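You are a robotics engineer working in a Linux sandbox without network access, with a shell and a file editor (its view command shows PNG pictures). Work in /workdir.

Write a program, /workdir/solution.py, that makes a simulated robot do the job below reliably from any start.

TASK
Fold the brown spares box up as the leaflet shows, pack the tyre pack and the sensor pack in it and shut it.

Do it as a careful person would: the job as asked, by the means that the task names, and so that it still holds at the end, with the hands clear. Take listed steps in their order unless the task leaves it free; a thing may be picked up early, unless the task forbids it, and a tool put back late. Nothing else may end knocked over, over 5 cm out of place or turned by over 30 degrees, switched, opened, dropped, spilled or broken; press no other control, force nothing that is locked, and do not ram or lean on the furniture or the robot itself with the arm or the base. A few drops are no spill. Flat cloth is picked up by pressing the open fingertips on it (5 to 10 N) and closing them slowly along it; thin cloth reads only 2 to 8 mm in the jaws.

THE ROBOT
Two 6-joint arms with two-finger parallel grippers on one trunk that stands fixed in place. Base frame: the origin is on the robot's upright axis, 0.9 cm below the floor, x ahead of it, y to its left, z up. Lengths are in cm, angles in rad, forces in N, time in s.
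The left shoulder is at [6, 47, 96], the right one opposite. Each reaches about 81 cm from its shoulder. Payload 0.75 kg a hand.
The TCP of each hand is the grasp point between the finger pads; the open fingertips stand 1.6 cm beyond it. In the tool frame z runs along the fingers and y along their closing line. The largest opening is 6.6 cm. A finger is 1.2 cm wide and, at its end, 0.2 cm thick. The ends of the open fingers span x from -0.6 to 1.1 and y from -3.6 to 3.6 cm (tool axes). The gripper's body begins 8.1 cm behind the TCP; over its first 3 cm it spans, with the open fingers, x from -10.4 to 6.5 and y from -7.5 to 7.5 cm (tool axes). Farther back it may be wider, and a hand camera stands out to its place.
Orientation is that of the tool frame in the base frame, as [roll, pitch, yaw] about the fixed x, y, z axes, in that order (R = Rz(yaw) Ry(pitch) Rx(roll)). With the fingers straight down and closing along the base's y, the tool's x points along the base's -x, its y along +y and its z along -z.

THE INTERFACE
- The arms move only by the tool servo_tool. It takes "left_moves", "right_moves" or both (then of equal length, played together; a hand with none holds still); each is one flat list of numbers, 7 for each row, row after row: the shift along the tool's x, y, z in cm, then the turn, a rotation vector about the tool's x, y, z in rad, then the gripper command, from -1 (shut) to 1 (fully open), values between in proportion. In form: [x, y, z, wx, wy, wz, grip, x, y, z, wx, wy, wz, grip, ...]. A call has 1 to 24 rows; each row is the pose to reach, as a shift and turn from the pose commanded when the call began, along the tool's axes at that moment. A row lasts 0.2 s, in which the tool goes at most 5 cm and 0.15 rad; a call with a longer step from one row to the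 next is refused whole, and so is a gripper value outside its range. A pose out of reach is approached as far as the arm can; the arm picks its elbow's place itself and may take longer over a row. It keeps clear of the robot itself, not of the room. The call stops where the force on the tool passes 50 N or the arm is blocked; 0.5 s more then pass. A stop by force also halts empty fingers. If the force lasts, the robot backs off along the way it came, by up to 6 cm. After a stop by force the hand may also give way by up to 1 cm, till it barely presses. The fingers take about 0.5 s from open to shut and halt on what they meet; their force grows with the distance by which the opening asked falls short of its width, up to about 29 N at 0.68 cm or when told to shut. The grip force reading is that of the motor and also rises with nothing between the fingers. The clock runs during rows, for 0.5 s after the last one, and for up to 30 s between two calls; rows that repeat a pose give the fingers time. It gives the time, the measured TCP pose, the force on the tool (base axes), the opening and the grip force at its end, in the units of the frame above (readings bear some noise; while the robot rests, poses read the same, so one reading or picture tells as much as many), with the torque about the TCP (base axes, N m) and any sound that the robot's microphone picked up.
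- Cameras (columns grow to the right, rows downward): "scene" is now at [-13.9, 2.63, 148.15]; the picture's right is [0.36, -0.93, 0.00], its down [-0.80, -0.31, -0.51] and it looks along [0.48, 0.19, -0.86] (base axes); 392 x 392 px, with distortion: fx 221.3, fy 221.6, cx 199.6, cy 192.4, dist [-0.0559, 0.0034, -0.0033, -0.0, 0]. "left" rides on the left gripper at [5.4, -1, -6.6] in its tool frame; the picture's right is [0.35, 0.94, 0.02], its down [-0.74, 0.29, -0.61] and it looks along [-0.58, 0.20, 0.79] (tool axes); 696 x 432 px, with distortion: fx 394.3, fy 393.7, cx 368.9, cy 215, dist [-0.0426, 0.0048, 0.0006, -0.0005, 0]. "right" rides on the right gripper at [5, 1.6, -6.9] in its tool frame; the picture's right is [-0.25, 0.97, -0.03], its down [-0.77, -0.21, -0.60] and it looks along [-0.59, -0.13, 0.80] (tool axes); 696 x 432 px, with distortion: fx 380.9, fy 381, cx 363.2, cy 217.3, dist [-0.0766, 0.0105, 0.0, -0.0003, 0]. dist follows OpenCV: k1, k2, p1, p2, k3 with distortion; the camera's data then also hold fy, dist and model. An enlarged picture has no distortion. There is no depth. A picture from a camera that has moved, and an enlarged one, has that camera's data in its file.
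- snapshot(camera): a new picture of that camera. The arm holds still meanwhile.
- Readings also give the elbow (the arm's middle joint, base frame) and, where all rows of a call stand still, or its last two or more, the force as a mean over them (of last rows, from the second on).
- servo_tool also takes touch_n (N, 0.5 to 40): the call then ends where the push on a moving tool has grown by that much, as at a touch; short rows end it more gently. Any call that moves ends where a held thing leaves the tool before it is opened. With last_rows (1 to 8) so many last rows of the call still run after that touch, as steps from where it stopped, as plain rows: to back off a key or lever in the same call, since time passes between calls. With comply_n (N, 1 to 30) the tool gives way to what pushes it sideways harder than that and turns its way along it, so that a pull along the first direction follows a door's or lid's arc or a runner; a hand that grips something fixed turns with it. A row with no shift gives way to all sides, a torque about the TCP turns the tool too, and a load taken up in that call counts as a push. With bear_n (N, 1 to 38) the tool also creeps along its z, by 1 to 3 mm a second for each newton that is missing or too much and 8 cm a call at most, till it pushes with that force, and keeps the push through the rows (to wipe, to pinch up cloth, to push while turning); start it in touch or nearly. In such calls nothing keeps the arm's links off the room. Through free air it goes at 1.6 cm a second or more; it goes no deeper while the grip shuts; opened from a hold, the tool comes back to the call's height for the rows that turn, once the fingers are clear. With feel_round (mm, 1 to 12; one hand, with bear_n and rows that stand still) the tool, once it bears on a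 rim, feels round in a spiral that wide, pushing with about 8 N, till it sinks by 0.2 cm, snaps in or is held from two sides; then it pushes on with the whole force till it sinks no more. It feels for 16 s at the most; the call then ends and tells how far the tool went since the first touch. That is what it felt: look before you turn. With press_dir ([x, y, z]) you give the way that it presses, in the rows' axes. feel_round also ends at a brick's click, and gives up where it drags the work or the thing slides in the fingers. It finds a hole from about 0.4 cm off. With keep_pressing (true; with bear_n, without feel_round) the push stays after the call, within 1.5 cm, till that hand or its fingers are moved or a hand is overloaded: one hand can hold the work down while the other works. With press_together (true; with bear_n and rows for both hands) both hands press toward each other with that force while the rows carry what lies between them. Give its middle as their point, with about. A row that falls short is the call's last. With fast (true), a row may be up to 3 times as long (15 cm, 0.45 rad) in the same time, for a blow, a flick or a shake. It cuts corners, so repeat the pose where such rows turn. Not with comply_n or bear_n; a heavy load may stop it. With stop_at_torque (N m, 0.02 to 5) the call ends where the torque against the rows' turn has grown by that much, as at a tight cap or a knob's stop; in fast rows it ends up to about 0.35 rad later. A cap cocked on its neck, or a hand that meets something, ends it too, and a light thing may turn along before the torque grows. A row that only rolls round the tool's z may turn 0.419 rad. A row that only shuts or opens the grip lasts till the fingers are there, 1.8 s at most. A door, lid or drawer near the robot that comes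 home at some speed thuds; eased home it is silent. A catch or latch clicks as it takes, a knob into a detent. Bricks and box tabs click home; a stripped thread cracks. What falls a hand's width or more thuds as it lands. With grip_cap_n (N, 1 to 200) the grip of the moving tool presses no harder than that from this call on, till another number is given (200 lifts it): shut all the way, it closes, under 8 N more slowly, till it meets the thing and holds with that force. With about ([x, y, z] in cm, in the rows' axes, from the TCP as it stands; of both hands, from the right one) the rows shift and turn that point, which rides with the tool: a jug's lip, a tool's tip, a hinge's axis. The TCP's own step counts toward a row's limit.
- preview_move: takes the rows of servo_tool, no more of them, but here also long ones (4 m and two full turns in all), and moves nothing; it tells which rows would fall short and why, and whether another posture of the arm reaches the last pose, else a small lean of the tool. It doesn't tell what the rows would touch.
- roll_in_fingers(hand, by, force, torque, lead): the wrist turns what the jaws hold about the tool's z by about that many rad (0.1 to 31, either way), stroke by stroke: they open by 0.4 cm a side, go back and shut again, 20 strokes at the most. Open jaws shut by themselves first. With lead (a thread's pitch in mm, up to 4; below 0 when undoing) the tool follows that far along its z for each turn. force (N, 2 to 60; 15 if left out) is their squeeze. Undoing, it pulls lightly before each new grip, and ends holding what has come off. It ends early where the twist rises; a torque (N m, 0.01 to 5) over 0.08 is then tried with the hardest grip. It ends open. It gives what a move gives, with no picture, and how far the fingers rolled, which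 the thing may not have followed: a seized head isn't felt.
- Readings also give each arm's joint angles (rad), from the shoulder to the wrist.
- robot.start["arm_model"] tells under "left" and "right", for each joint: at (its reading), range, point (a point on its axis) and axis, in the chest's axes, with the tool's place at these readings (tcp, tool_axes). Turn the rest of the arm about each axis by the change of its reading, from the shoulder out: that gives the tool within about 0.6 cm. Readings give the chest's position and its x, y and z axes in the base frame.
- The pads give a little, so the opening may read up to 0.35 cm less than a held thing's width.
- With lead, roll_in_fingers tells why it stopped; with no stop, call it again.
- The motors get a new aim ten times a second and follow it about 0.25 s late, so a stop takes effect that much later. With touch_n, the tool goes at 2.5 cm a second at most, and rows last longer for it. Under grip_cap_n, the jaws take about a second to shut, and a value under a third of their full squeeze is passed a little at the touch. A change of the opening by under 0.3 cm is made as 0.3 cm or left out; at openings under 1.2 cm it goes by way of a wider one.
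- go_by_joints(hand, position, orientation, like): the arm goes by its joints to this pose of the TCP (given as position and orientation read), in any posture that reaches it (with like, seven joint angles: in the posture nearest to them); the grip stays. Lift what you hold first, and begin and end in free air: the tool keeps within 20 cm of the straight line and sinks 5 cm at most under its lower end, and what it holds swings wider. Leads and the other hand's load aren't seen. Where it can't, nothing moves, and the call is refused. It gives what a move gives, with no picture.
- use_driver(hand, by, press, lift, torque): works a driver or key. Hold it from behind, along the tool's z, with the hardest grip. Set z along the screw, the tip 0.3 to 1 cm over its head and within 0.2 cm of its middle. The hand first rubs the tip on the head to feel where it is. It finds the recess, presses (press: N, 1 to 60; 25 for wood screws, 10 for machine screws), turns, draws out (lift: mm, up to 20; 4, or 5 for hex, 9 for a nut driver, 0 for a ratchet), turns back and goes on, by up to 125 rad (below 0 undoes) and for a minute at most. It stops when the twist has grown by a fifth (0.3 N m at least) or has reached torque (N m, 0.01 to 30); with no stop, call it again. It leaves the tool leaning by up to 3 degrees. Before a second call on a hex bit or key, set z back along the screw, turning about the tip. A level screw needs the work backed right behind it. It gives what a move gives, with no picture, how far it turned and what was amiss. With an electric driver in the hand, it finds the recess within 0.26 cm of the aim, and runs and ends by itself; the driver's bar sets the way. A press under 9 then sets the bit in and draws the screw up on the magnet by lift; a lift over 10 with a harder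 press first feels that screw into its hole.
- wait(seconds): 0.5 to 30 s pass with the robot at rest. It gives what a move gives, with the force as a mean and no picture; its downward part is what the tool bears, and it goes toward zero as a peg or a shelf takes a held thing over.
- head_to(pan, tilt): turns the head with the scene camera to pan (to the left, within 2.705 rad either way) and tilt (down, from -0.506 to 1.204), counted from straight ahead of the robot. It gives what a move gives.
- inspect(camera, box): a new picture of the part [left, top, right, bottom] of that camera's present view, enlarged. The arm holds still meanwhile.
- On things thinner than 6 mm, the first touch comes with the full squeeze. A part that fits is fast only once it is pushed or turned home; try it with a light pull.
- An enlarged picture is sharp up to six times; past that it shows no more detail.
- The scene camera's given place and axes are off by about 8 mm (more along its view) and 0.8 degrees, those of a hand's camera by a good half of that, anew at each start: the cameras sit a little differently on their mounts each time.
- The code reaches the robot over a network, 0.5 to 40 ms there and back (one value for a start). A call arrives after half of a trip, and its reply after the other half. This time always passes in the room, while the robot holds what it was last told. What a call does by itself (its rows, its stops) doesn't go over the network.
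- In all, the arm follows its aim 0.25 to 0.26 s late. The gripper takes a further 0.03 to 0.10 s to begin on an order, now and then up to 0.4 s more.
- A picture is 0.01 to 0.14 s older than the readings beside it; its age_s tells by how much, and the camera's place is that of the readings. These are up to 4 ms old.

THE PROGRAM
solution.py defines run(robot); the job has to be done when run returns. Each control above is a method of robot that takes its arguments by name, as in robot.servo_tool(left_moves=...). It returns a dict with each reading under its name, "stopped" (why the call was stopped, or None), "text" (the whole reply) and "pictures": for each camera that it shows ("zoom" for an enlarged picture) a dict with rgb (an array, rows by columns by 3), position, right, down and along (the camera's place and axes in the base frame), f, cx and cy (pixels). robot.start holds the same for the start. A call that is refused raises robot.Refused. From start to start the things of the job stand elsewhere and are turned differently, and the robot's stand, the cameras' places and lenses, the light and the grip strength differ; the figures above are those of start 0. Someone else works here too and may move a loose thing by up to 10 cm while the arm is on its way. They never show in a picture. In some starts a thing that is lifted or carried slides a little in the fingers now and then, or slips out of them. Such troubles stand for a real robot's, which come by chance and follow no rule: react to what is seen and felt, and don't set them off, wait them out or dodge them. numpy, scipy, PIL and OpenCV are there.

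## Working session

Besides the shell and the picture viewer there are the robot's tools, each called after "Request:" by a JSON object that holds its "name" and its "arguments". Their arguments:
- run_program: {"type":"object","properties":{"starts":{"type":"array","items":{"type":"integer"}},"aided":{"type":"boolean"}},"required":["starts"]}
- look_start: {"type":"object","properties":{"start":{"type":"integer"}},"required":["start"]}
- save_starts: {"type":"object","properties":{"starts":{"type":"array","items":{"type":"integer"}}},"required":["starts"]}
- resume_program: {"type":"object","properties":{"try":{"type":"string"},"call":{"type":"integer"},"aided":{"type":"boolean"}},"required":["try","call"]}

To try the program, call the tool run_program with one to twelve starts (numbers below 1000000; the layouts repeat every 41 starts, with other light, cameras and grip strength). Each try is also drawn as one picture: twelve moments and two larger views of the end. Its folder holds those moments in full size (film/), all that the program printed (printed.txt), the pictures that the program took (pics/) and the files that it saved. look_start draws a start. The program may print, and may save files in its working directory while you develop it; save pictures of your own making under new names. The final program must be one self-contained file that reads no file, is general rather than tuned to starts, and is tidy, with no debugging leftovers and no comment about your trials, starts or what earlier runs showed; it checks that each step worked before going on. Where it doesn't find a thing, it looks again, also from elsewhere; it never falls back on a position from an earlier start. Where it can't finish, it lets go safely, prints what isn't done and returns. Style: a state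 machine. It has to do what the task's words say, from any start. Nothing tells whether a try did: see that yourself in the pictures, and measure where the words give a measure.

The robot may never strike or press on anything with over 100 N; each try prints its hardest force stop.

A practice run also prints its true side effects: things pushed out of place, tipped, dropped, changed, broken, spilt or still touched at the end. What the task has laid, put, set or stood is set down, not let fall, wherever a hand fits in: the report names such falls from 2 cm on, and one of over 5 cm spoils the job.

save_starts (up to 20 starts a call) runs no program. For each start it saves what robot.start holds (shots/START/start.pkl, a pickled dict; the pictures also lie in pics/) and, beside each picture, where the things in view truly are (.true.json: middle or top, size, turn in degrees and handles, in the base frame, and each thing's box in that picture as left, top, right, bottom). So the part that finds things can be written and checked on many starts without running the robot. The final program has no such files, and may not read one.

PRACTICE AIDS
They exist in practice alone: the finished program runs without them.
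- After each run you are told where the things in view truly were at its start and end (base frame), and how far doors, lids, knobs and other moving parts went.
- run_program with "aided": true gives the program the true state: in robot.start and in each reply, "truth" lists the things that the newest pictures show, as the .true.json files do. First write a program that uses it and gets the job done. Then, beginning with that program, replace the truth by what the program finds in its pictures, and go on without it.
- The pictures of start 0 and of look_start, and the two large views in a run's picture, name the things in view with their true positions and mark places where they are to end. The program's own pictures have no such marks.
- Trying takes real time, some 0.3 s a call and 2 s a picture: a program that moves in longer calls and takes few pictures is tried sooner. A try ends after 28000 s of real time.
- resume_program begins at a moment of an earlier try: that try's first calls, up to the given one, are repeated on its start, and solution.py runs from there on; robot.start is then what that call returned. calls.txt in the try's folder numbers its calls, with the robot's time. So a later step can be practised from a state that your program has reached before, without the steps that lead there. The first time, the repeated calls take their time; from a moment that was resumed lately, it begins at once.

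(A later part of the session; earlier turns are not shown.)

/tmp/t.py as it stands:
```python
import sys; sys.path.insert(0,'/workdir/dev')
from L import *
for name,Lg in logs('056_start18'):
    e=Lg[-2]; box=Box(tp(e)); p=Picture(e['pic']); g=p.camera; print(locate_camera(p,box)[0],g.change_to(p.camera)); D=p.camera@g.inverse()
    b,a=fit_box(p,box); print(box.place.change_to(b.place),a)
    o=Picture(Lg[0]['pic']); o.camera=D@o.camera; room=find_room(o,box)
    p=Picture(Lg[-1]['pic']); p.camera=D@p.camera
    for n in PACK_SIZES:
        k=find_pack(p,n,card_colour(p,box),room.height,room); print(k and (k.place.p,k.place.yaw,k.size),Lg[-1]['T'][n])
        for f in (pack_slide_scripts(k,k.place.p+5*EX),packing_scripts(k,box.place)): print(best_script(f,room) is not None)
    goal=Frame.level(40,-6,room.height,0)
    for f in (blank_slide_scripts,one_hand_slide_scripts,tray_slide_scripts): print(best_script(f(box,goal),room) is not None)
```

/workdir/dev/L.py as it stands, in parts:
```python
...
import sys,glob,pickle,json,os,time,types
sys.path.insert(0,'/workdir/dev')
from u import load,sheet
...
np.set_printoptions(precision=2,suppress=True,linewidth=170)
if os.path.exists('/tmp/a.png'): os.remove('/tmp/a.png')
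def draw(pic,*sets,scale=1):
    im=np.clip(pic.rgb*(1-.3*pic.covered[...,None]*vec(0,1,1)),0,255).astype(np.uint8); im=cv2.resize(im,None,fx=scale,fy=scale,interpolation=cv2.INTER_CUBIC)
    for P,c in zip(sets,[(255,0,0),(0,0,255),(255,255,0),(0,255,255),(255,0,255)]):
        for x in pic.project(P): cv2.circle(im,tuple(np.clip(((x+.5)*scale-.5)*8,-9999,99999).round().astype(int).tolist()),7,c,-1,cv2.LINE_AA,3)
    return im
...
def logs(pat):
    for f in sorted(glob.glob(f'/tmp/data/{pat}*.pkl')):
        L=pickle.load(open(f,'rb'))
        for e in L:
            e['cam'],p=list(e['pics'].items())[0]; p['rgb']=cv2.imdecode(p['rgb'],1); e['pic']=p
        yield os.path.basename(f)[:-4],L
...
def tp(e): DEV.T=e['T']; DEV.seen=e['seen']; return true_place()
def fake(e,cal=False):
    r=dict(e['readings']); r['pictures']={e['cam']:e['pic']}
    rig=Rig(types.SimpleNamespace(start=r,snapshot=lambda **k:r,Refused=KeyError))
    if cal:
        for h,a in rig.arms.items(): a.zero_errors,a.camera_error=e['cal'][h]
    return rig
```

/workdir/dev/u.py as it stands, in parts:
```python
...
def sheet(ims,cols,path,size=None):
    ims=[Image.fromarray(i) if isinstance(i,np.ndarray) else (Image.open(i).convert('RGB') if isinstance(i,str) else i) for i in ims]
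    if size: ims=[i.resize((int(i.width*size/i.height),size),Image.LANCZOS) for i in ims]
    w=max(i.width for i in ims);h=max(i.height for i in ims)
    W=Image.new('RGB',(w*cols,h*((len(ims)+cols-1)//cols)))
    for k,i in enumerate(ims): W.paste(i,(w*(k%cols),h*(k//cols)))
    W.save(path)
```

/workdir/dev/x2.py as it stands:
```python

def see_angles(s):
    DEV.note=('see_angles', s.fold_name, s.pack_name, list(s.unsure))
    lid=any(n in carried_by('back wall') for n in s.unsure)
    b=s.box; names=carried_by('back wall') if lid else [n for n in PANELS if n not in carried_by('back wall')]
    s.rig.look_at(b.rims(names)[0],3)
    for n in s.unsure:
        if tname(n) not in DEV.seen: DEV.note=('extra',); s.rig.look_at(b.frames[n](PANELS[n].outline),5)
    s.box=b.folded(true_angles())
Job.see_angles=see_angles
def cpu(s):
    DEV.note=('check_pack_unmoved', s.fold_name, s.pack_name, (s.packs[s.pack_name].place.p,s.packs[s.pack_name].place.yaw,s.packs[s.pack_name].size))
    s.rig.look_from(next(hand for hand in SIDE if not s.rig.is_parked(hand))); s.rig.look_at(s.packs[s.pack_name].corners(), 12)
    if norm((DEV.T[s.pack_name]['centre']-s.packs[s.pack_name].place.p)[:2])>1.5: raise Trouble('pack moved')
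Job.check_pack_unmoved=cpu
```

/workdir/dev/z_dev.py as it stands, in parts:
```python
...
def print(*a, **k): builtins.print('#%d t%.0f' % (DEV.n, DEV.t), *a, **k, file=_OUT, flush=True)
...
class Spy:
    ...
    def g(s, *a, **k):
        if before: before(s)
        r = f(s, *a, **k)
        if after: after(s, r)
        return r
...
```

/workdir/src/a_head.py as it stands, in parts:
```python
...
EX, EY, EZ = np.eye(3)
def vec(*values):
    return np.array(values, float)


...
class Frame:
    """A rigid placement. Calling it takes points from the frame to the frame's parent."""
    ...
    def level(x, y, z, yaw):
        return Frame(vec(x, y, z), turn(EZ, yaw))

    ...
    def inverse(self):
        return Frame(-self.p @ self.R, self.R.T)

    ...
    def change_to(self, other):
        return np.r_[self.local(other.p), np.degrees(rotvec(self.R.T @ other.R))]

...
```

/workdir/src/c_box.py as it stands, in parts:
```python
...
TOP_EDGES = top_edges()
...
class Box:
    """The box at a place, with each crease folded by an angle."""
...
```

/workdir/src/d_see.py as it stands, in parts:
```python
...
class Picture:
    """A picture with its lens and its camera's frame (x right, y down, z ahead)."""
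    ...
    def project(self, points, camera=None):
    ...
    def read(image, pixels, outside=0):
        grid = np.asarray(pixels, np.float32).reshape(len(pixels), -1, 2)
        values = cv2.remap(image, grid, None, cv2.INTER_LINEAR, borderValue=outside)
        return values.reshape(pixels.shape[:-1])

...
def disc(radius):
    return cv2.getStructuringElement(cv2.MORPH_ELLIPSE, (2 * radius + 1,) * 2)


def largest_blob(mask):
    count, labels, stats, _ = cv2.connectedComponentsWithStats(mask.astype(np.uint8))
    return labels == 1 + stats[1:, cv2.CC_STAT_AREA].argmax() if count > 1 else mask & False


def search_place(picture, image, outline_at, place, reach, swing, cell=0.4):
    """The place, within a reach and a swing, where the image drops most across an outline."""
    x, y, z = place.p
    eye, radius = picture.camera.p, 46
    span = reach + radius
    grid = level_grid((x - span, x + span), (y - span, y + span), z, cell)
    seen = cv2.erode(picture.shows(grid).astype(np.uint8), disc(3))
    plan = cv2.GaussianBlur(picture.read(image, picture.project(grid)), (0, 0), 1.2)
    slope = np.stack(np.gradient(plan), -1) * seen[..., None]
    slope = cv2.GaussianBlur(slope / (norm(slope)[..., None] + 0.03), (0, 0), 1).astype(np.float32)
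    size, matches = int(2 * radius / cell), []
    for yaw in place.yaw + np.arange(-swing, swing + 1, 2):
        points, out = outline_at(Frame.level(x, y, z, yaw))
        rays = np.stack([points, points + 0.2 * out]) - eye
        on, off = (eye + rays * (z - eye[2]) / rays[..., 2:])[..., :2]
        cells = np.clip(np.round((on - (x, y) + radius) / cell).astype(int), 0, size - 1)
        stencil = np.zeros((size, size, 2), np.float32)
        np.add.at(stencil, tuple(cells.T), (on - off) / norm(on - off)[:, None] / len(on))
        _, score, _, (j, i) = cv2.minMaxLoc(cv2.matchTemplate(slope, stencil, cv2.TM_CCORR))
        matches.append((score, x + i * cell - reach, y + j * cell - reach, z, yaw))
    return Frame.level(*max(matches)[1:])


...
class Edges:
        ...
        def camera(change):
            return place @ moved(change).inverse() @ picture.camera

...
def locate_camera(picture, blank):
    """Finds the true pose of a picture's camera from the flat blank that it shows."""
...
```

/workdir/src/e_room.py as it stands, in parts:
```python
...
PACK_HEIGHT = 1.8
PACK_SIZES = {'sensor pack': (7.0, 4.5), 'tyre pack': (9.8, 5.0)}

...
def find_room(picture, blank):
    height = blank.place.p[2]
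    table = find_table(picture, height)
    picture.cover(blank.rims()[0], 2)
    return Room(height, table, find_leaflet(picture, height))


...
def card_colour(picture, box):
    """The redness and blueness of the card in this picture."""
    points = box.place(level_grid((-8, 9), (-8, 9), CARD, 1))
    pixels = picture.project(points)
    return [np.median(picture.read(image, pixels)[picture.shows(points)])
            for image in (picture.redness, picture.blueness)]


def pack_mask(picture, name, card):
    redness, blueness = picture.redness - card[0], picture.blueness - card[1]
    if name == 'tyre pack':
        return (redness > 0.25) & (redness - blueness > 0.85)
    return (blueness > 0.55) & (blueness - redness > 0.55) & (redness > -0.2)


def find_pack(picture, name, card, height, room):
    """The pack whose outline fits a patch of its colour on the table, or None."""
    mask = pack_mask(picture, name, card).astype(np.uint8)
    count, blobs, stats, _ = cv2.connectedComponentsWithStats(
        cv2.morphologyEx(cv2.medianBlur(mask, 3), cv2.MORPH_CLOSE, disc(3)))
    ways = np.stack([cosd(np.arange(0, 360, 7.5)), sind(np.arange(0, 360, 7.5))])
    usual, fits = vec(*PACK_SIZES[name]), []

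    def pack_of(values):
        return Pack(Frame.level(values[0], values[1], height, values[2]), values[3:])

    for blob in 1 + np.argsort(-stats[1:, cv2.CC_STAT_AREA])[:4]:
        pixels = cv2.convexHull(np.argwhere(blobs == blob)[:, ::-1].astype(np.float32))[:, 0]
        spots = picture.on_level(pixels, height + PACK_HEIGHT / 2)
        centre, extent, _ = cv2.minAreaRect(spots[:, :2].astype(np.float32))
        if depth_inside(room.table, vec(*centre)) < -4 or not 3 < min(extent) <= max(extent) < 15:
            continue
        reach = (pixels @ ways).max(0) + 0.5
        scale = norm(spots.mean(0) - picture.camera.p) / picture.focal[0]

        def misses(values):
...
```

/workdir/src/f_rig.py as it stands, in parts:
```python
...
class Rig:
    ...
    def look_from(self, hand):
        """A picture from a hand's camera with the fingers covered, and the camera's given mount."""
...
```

```bash
cd /workdir; cat > /tmp/t2.py <<'E'
import sys; sys.path.insert(0,'/workdir/dev')
from L import *
ims=[]
for name,Lg in logs('056_start'):
    e=Lg[-2]; box=Box(tp(e)); p=Picture(e['pic']); g=p.camera; print(locate_camera(p,box)[0],g.change_to(p.camera)); D=p.camera@g.inverse()
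    o=Picture(Lg[0]['pic']); o.camera=D@o.camera; room=find_room(o,box)
    p=Picture(Lg[-1]['pic']); p.camera=D@p.camera
    card=card_colour(p,box); print(card,p.rgb.shape)
    ims.append(draw(p)); m=np.zeros(p.rgb.shape,np.uint8)
    m[...,0]=255*pack_mask(p,'tyre pack',card); m[...,2]=255*pack_mask(p,'sensor pack',card); ims.append(m)
    for n in PACK_SIZES:
        t=Lg[-1]['T'][n]; px=p.project(vec(*t['centre'])[None]+EZ*.9); print(n,p.read(p.redness,px),p.read(p.blueness,px))
sheet(ims,2,'/tmp/a.png',500)
E
python3 /tmp/t2.py
```

```text
0.7948717948717948 [ 0.03 -0.54 -0.59 -0.08 -0.34  0.  ]
[np.float32(0.3047415), np.float32(-0.34864086)] (392, 392, 3)
sensor pack [0.08] [-0.01]
tyre pack [0.08] [-0.02]
0.5724137931034483 [-0.22  0.7  -0.58  1.86 -0.92 -1.21]
[np.float32(0.25170112), np.float32(-0.35152182)] (432, 696, 3)
sensor pack [0.11] [-0.12]
tyre pack [0.] [0.]
```

View /tmp/a.png

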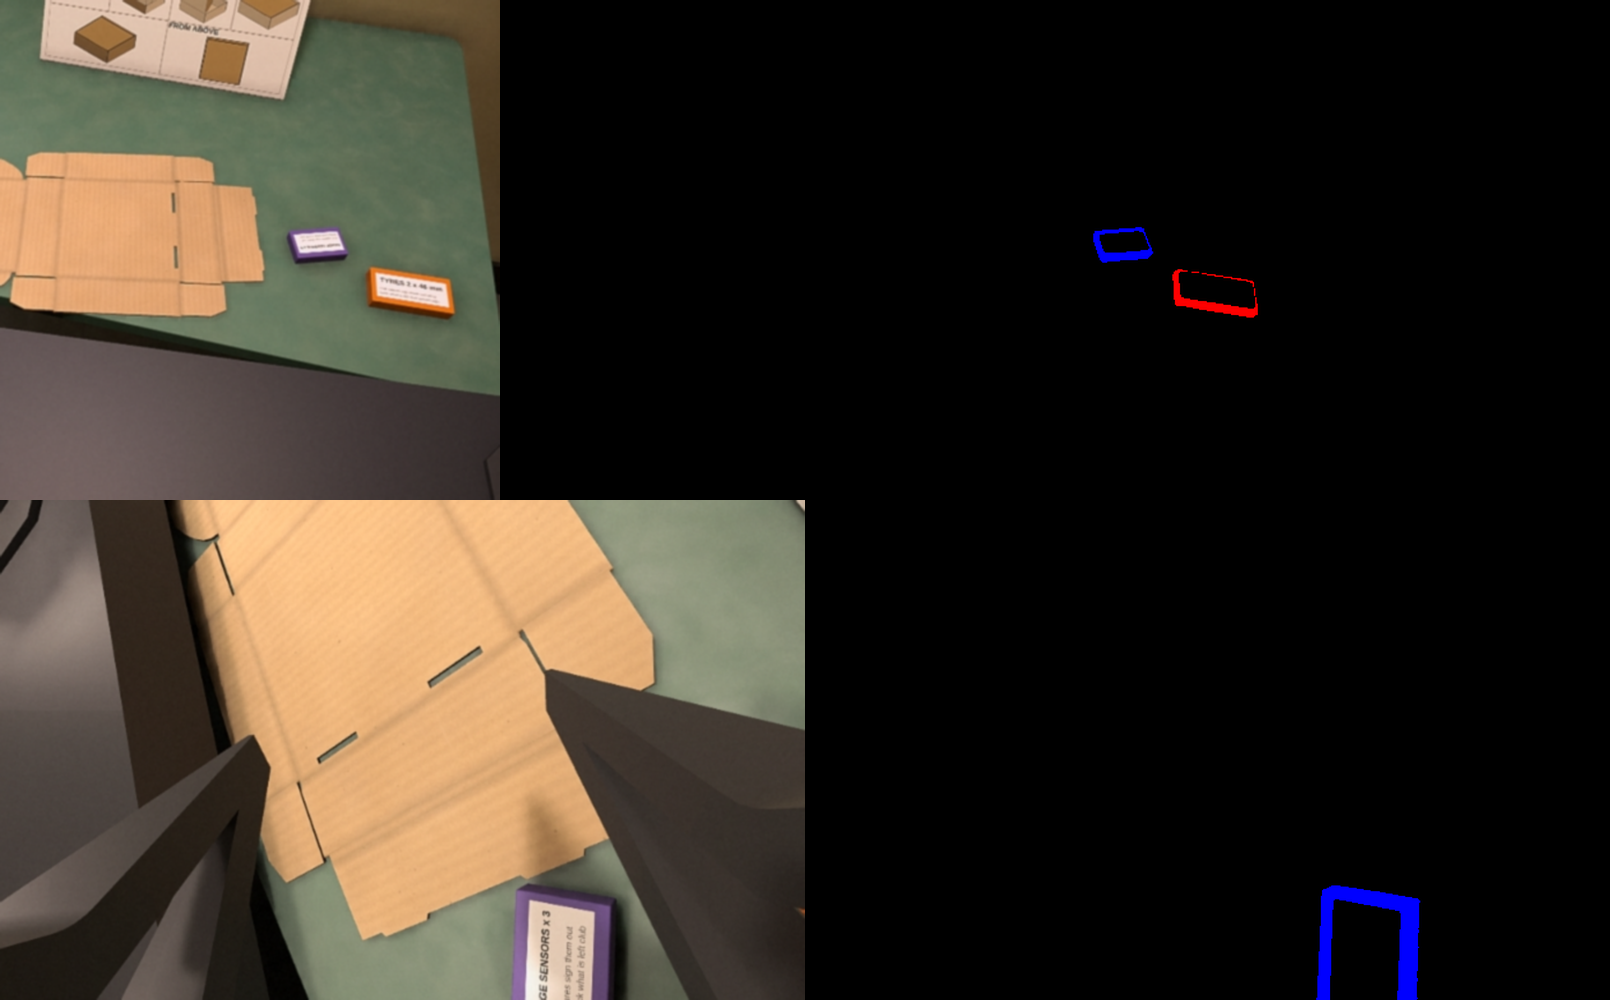

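```bash
cd /workdir; python3 - <<'E'
import re
p='src/e_room.py'; s=open(p).read()
s=s.replace("""    count, blobs, stats, _ = cv2.connectedComponentsWithStats(
        cv2.morphologyEx(cv2.medianBlur(mask, 3), cv2.MORPH_CLOSE, disc(3)))
""","""    _, blobs, stats, _ = cv2.connectedComponentsWithStats(cv2.dilate(mask, disc(3)))
""")
s=s.replace("np.argwhere(blobs == blob)","np.argwhere(blobs * mask == blob)")
s=s.replace("(redness > 0.25) & (redness - blueness > 0.85)","(redness > 0.2) & (redness - blueness > 0.75)")
open(p,'w').write(s)
p='src/d_see.py'; s=open(p).read()
a=s.index('def largest_blob'); b=s.index('def search_place')
s=s[:a]+s[b:]
open(p,'w').write(s)
E
python3 /tmp/t.py; dev/mk dev x2.py
```

```text
0.7948717948717948 [ 0.03 -0.54 -0.59 -0.08 -0.34  0.  ]
[-0.02 -0.    0.    0.    0.    0.03] 0.8806682577565632
(array([ 40.59, -24.26,  74.58]), np.float64(103.22355295550119), array([6.76, 4.12])) {'name': 'sensor pack', 'centre': [40.4, -24.4, 75.4], 'size': [7.1, 4.5, 1.7], 'yaw': 104.0, 'tilt': 0, 'foot_top_z': [74.6, 76.2]}
True
True
(array([ 34.5 , -35.84,  74.58]), np.float64(87.75229421548286), array([9.85, 4.72])) {'name': 'tyre pack', 'centre': [34.4, -36.0, 75.5], 'size': [10.2, 5.2, 1.8], 'yaw': -93.0, 'tilt': 0, 'foot_top_z': [74.6, 76.4]}
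True
True
True
True
True
```

Request:
{"name": "run_program", "arguments": {"starts": [18], "aided": true}}

```text
start 18: the program ran to its end; ended at 92 s after 77 calls; force stops 0; side effects: none; picture: runs/057_start18/film.png
truly, at the start (base frame, cm): brown spares box middle [39.9, 3.4, 74.7], turned 6.0 degrees; tyre pack middle [34.4, -36.0, 75.5], turned -93.0 degrees; brown spares box inside top [39.8, 3.5, 74.9], turned 6.0 degrees; sensor pack middle [40.4, -24.4, 75.4], turned 104.0 degrees; brown spares box back wall middle [38.7, 14.6, 74.7], turned to -0.0 degrees (shut 90.0, open 0.0); brown spares box left side middle [28.6, 2.2, 74.7], turned to 0.0 degrees (shut 90.0, open 0.0); brown spares box left back ear middle [27.5, 13.4, 74.7], turned to 0.0 degrees (shut 90.0, open 0.0); brown spares box right side middle [51.1, 4.5, 74.7], turned to -0.0 degrees (shut 90.0, open 0.0); brown spares box front wall middle [41.0, -7.9, 74.7], turned to -0.0 degrees (shut 90.0, open 0.0); brown spares box left front ear middle [29.8, -9.0, 74.7], turned to -0.0 degrees (shut 90.0, open 0.0); brown spares box right back ear middle [49.9, 15.7, 74.7], turned to 0.0 degrees (shut 90.0, open 0.0); brown spares box lid middle [37.6, 25.4, 74.7], turned to 0.0 degrees (shut 90.0, open 0.0); brown spares box left lid wing middle [27.4, 24.7, 74.7], turned to 0.0 degrees (shut 90.0, open 0.0); brown spares box wall top middle [41.3, -10.9, 74.7], turned to -0.0 degrees (shut 90.0, open 0.0); brown spares box inner wall middle [41.6, -13.8, 74.7], turned to -0.0 degrees (shut 90.0, open 0.0); brown spares box right front ear middle [52.2, -6.7, 74.7], turned to -0.0 degrees (shut 90.0, open 0.0)
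truly, at the end (base frame, cm): brown spares box middle [39.9, 3.4, 74.7], turned 6.0 degrees; tyre pack middle [34.4, -36.0, 75.5], turned -93.0 degrees; brown spares box inside top [39.8, 3.5, 74.9], turned 6.0 degrees; sensor pack middle [40.4, -24.4, 75.4], turned 104.0 degrees; brown spares box lid flap middle [36.5, 35.7, 74.7], turned to 0.0 degrees (shut 90.0, open 0.0); brown spares box lid middle [37.6, 25.4, 74.7], turned to 0.0 degrees (shut 90.0, open 0.0); brown spares box left lid wing middle [27.4, 24.7, 74.7], turned to 0.0 degrees (shut 90.0, open 0.0); brown spares box right lid wing middle [47.8, 26.8, 74.7], turned to 0.0 degrees (shut 90.0, open 0.0); brown spares box back wall middle [38.7, 14.6, 74.7], turned to -0.0 degrees (shut 90.0, open 0.0); brown spares box left back ear middle [27.5, 13.4, 74.7], turned to 0.0 degrees (shut 90.0, open 0.0)
truly, parts that move: brown spares box back wall turns from 90 (shut) to 0 (open) degrees: -0 at the start, -0 to -0 on the way, -0 at the end; brown spares box left side turns from 90 (shut) to 0 (open) degrees: 0 at the start, 0 to 0 on the way, 0 at the end; brown spares box left back ear turns from 90 (shut) to 0 (open) degrees: 0 at the start, 0 to 0 on the way, 0 at the end; brown spares box right side turns from 90 (shut) to 0 (open) degrees: -0 at the start, -0 to -0 on the way, -0 at the end; brown spares box front wall turns from 90 (shut) to 0 (open) degrees: -0 at the start, -0 to -0 on the way, -0 at the end; brown spares box left front ear turns from 90 (shut) to 0 (open) degrees: -0 at the start, -0 to -0 on the way, -0 at the end; brown spares box right back ear turns from 90 (shut) to 0 (open) degrees: 0 at the start, 0 to 0 on the way, 0 at the end; brown spares box lid turns from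 90 (shut) to 0 (open) degrees: 0 at the start, 0 to 0 on the way, 0 at the end
```

```bash
cd /workdir; dev/o
```

```text
== 057_start18
#16 t18 one view is left out: the blank is not clear in the picture
#26 t30 one view is left out: the blank is not clear in the picture
#67 t78 one view is left out: the blank is not clear in the picture
#76 t86 cal [-0.44  0.12 -0.09 -0.11]
#76 t86 leaflet [72.  0.] -6
#77 t86 Traceback (most recent call last):
  File "solution.py", line 1793, in look
    self.see_packs()
    ~~~~~~~~~~~~~~^^
  File "solution.py", line 1995, in g
    r = f(s, *a, **k)
  File "solution.py", line 1907, in see_packs
    picture = rig.look_at(np.r_[level_grid((22, 63), (-50, 16), room.height, 20),
                          ~~~~~^^^^^^^^^^^^^^^^^^^^^^^^^^^^^^^^^^^^^^^^^^^^^^^^^^
                                self.box.rims(['base'])[0]], 1)
                                ^^^^^^^^^^^^^^^^^^^^^^^^^^^
    res = self.concatenate(tuple(objs), axis=axis)
ValueError: all the input arrays must have same number of dimensions, but the array at index 0 has 3 dimension(s) and the array at index 1 has 2 dimension(s)

#77 t86 real time 83 cpu 12
```

```bash
cd /workdir; sed -i 's/np.r_\[level_grid((22, 63), (-50, 16), room.height, 20),/np.r_[level_grid((22, 63), (-50, 16), room.height, 20).reshape(-1, 3),/' src/j_job.py; dev/mk dev x2.py
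cat > /tmp/t3.py <<'E'
import sys; sys.path.insert(0,'/workdir/dev')
from L import *
ims=[]
for name,Lg in logs('057'):
    for e in Lg:
        if e['n'] in (16,26,67):
            rig=fake(e); p,m=rig.look_from(e['cam']); b=Box(Frame.level(*e['box'][0],e['box'][1])); print(locate_camera(p,b)[0]); ims.append(draw(p,b.place(TOP_EDGES[0])))
sheet(ims,2,'/tmp/a.png')
E
python3 /tmp/t3.py
```

```text
0.4056603773584906
0.5571428571428572
0.38961038961038963
```

View /tmp/a.png

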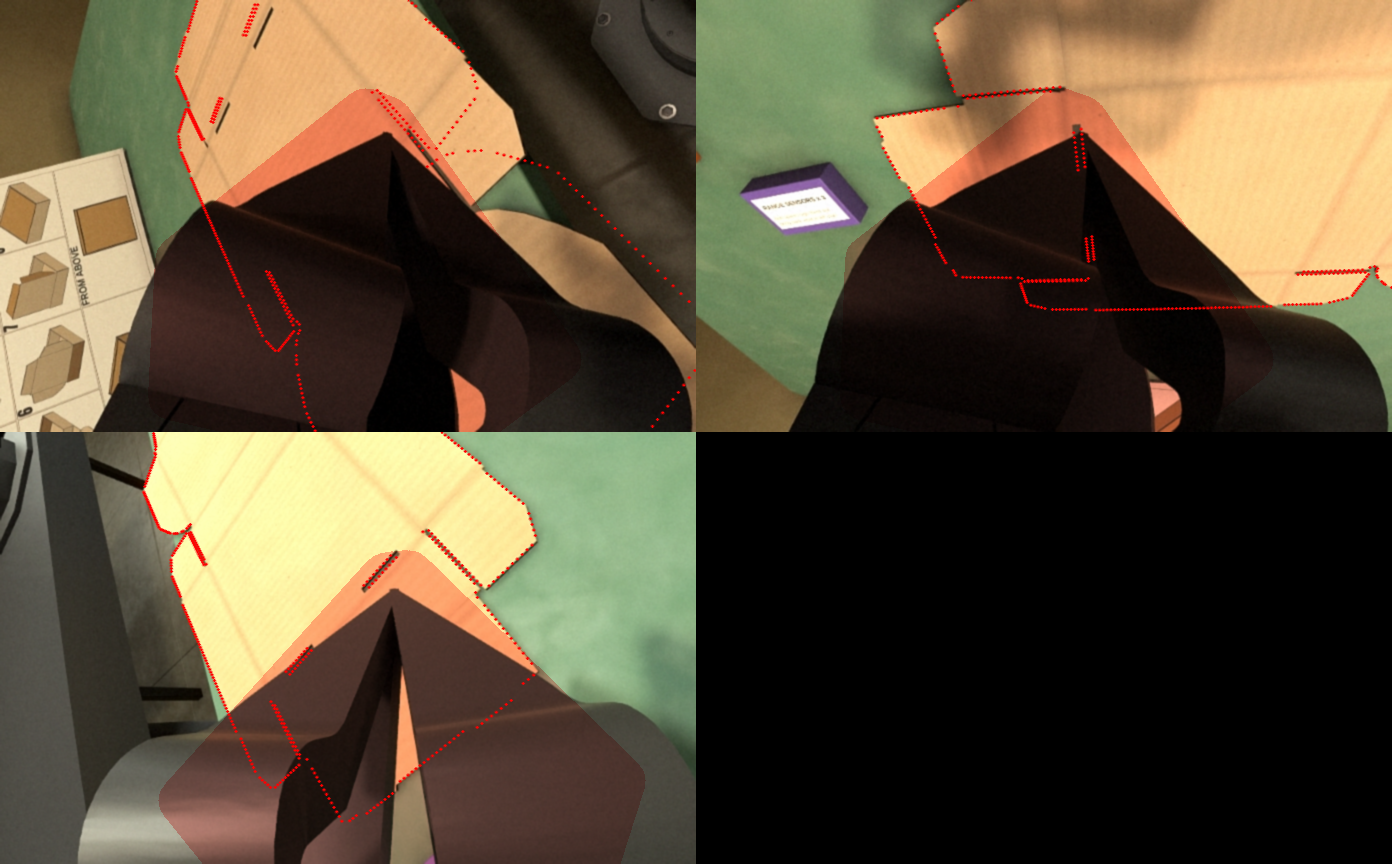

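Request:
{"name": "run_program", "arguments": {"starts": [18], "aided": true}}

```text
start 18: the program ran to its end; ended at 1014 s after 633 calls; force stops 4, the hardest at 51 N; side effects: none; picture: runs/058_start18/film.png
truly, at the start (base frame, cm): brown spares box middle [39.9, 3.4, 74.7], turned 6.0 degrees; tyre pack middle [34.4, -36.0, 75.5], turned -93.0 degrees; brown spares box inside top [39.8, 3.5, 74.9], turned 6.0 degrees; sensor pack middle [40.4, -24.4, 75.4], turned 104.0 degrees; brown spares box back wall middle [38.7, 14.6, 74.7], turned to -0.0 degrees (shut 90.0, open 0.0); brown spares box left side middle [28.6, 2.2, 74.7], turned to 0.0 degrees (shut 90.0, open 0.0); brown spares box left back ear middle [27.5, 13.4, 74.7], turned to 0.0 degrees (shut 90.0, open 0.0); brown spares box right side middle [51.1, 4.5, 74.7], turned to -0.0 degrees (shut 90.0, open 0.0); brown spares box front wall middle [41.0, -7.9, 74.7], turned to -0.0 degrees (shut 90.0, open 0.0); brown spares box left front ear middle [29.8, -9.0, 74.7], turned to -0.0 degrees (shut 90.0, open 0.0); brown spares box right back ear middle [49.9, 15.7, 74.7], turned to 0.0 degrees (shut 90.0, open 0.0); brown spares box lid middle [37.6, 25.4, 74.7], turned to 0.0 degrees (shut 90.0, open 0.0); brown spares box left lid wing middle [27.4, 24.7, 74.7], turned to 0.0 degrees (shut 90.0, open 0.0); brown spares box wall top middle [41.3, -10.9, 74.7], turned to -0.0 degrees (shut 90.0, open 0.0); brown spares box inner wall middle [41.6, -13.8, 74.7], turned to -0.0 degrees (shut 90.0, open 0.0); brown spares box right front ear middle [52.2, -6.7, 74.7], turned to -0.0 degrees (shut 90.0, open 0.0)
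truly, at the end (base frame, cm): brown spares box middle [41.1, -4.0, 74.7], turned 6.0 degrees; tyre pack middle [34.4, -36.0, 75.5], turned -93.0 degrees; brown spares box inside top [41.0, -3.8, 74.9], turned 6.0 degrees; sensor pack middle [44.6, -32.3, 75.4], turned 104.0 degrees; brown spares box lid flap middle [37.6, 28.3, 74.8], turned to 1.2 degrees (shut 90.0, open 0.0); brown spares box lid middle [38.7, 18.0, 74.7], turned to -0.2 degrees (shut 90.0, open 0.0); brown spares box left lid wing middle [28.4, 17.3, 74.7], turned to 0.2 degrees (shut 90.0, open 0.0); brown spares box wall top middle [42.3, -15.9, 79.2], turned to 28.2 degrees (shut 90.0, open 0.0); brown spares box inner wall middle [42.1, -13.6, 80.7], turned to 73.8 degrees (shut 90.0, open 0.0); brown spares box right lid wing middle [48.8, 19.5, 74.7], turned to 0.1 degrees (shut 90.0, open 0.0); brown spares box left front ear middle [36.2, -12.9, 77.5], turned to 89.5 degrees (shut 90.0, open 0.0); brown spares box front wall middle [42.2, -14.2, 76.8], turned to 51.3 degrees (shut 90.0, open 0.0)
truly, parts that move: brown spares box back wall turns from 90 (shut) to 0 (open) degrees: -0 at the start, -0.7 to 3.3 on the way, 0.2 at the end; brown spares box left side turns from 90 (shut) to 0 (open) degrees: 0 at the start, 0 to 146.1 on the way, 87.6 at the end; brown spares box left back ear turns from 90 (shut) to 0 (open) degrees: 0 at the start, -27.6 to 168.3 on the way, 94.7 at the end; brown spares box right side turns from 90 (shut) to 0 (open) degrees: -0 at the start, -0 to 143.5 on the way, 85.6 at the end; brown spares box front wall turns from 90 (shut) to 0 (open) degrees: -0 at the start, -0 to 109 on the way, 51.3 at the end; brown spares box left front ear turns from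 90 (shut) to 0 (open) degrees: -0 at the start, -27.7 to 157 on the way, 89.5 at the end; brown spares box right back ear turns from 90 (shut) to 0 (open) degrees: 0 at the start, -20.1 to 155.3 on the way, 87.3 at the end; brown spares box lid turns from 90 (shut) to 0 (open) degrees: 0 at the start, -0.4 to 0.5 on the way, -0.2 at the end
```

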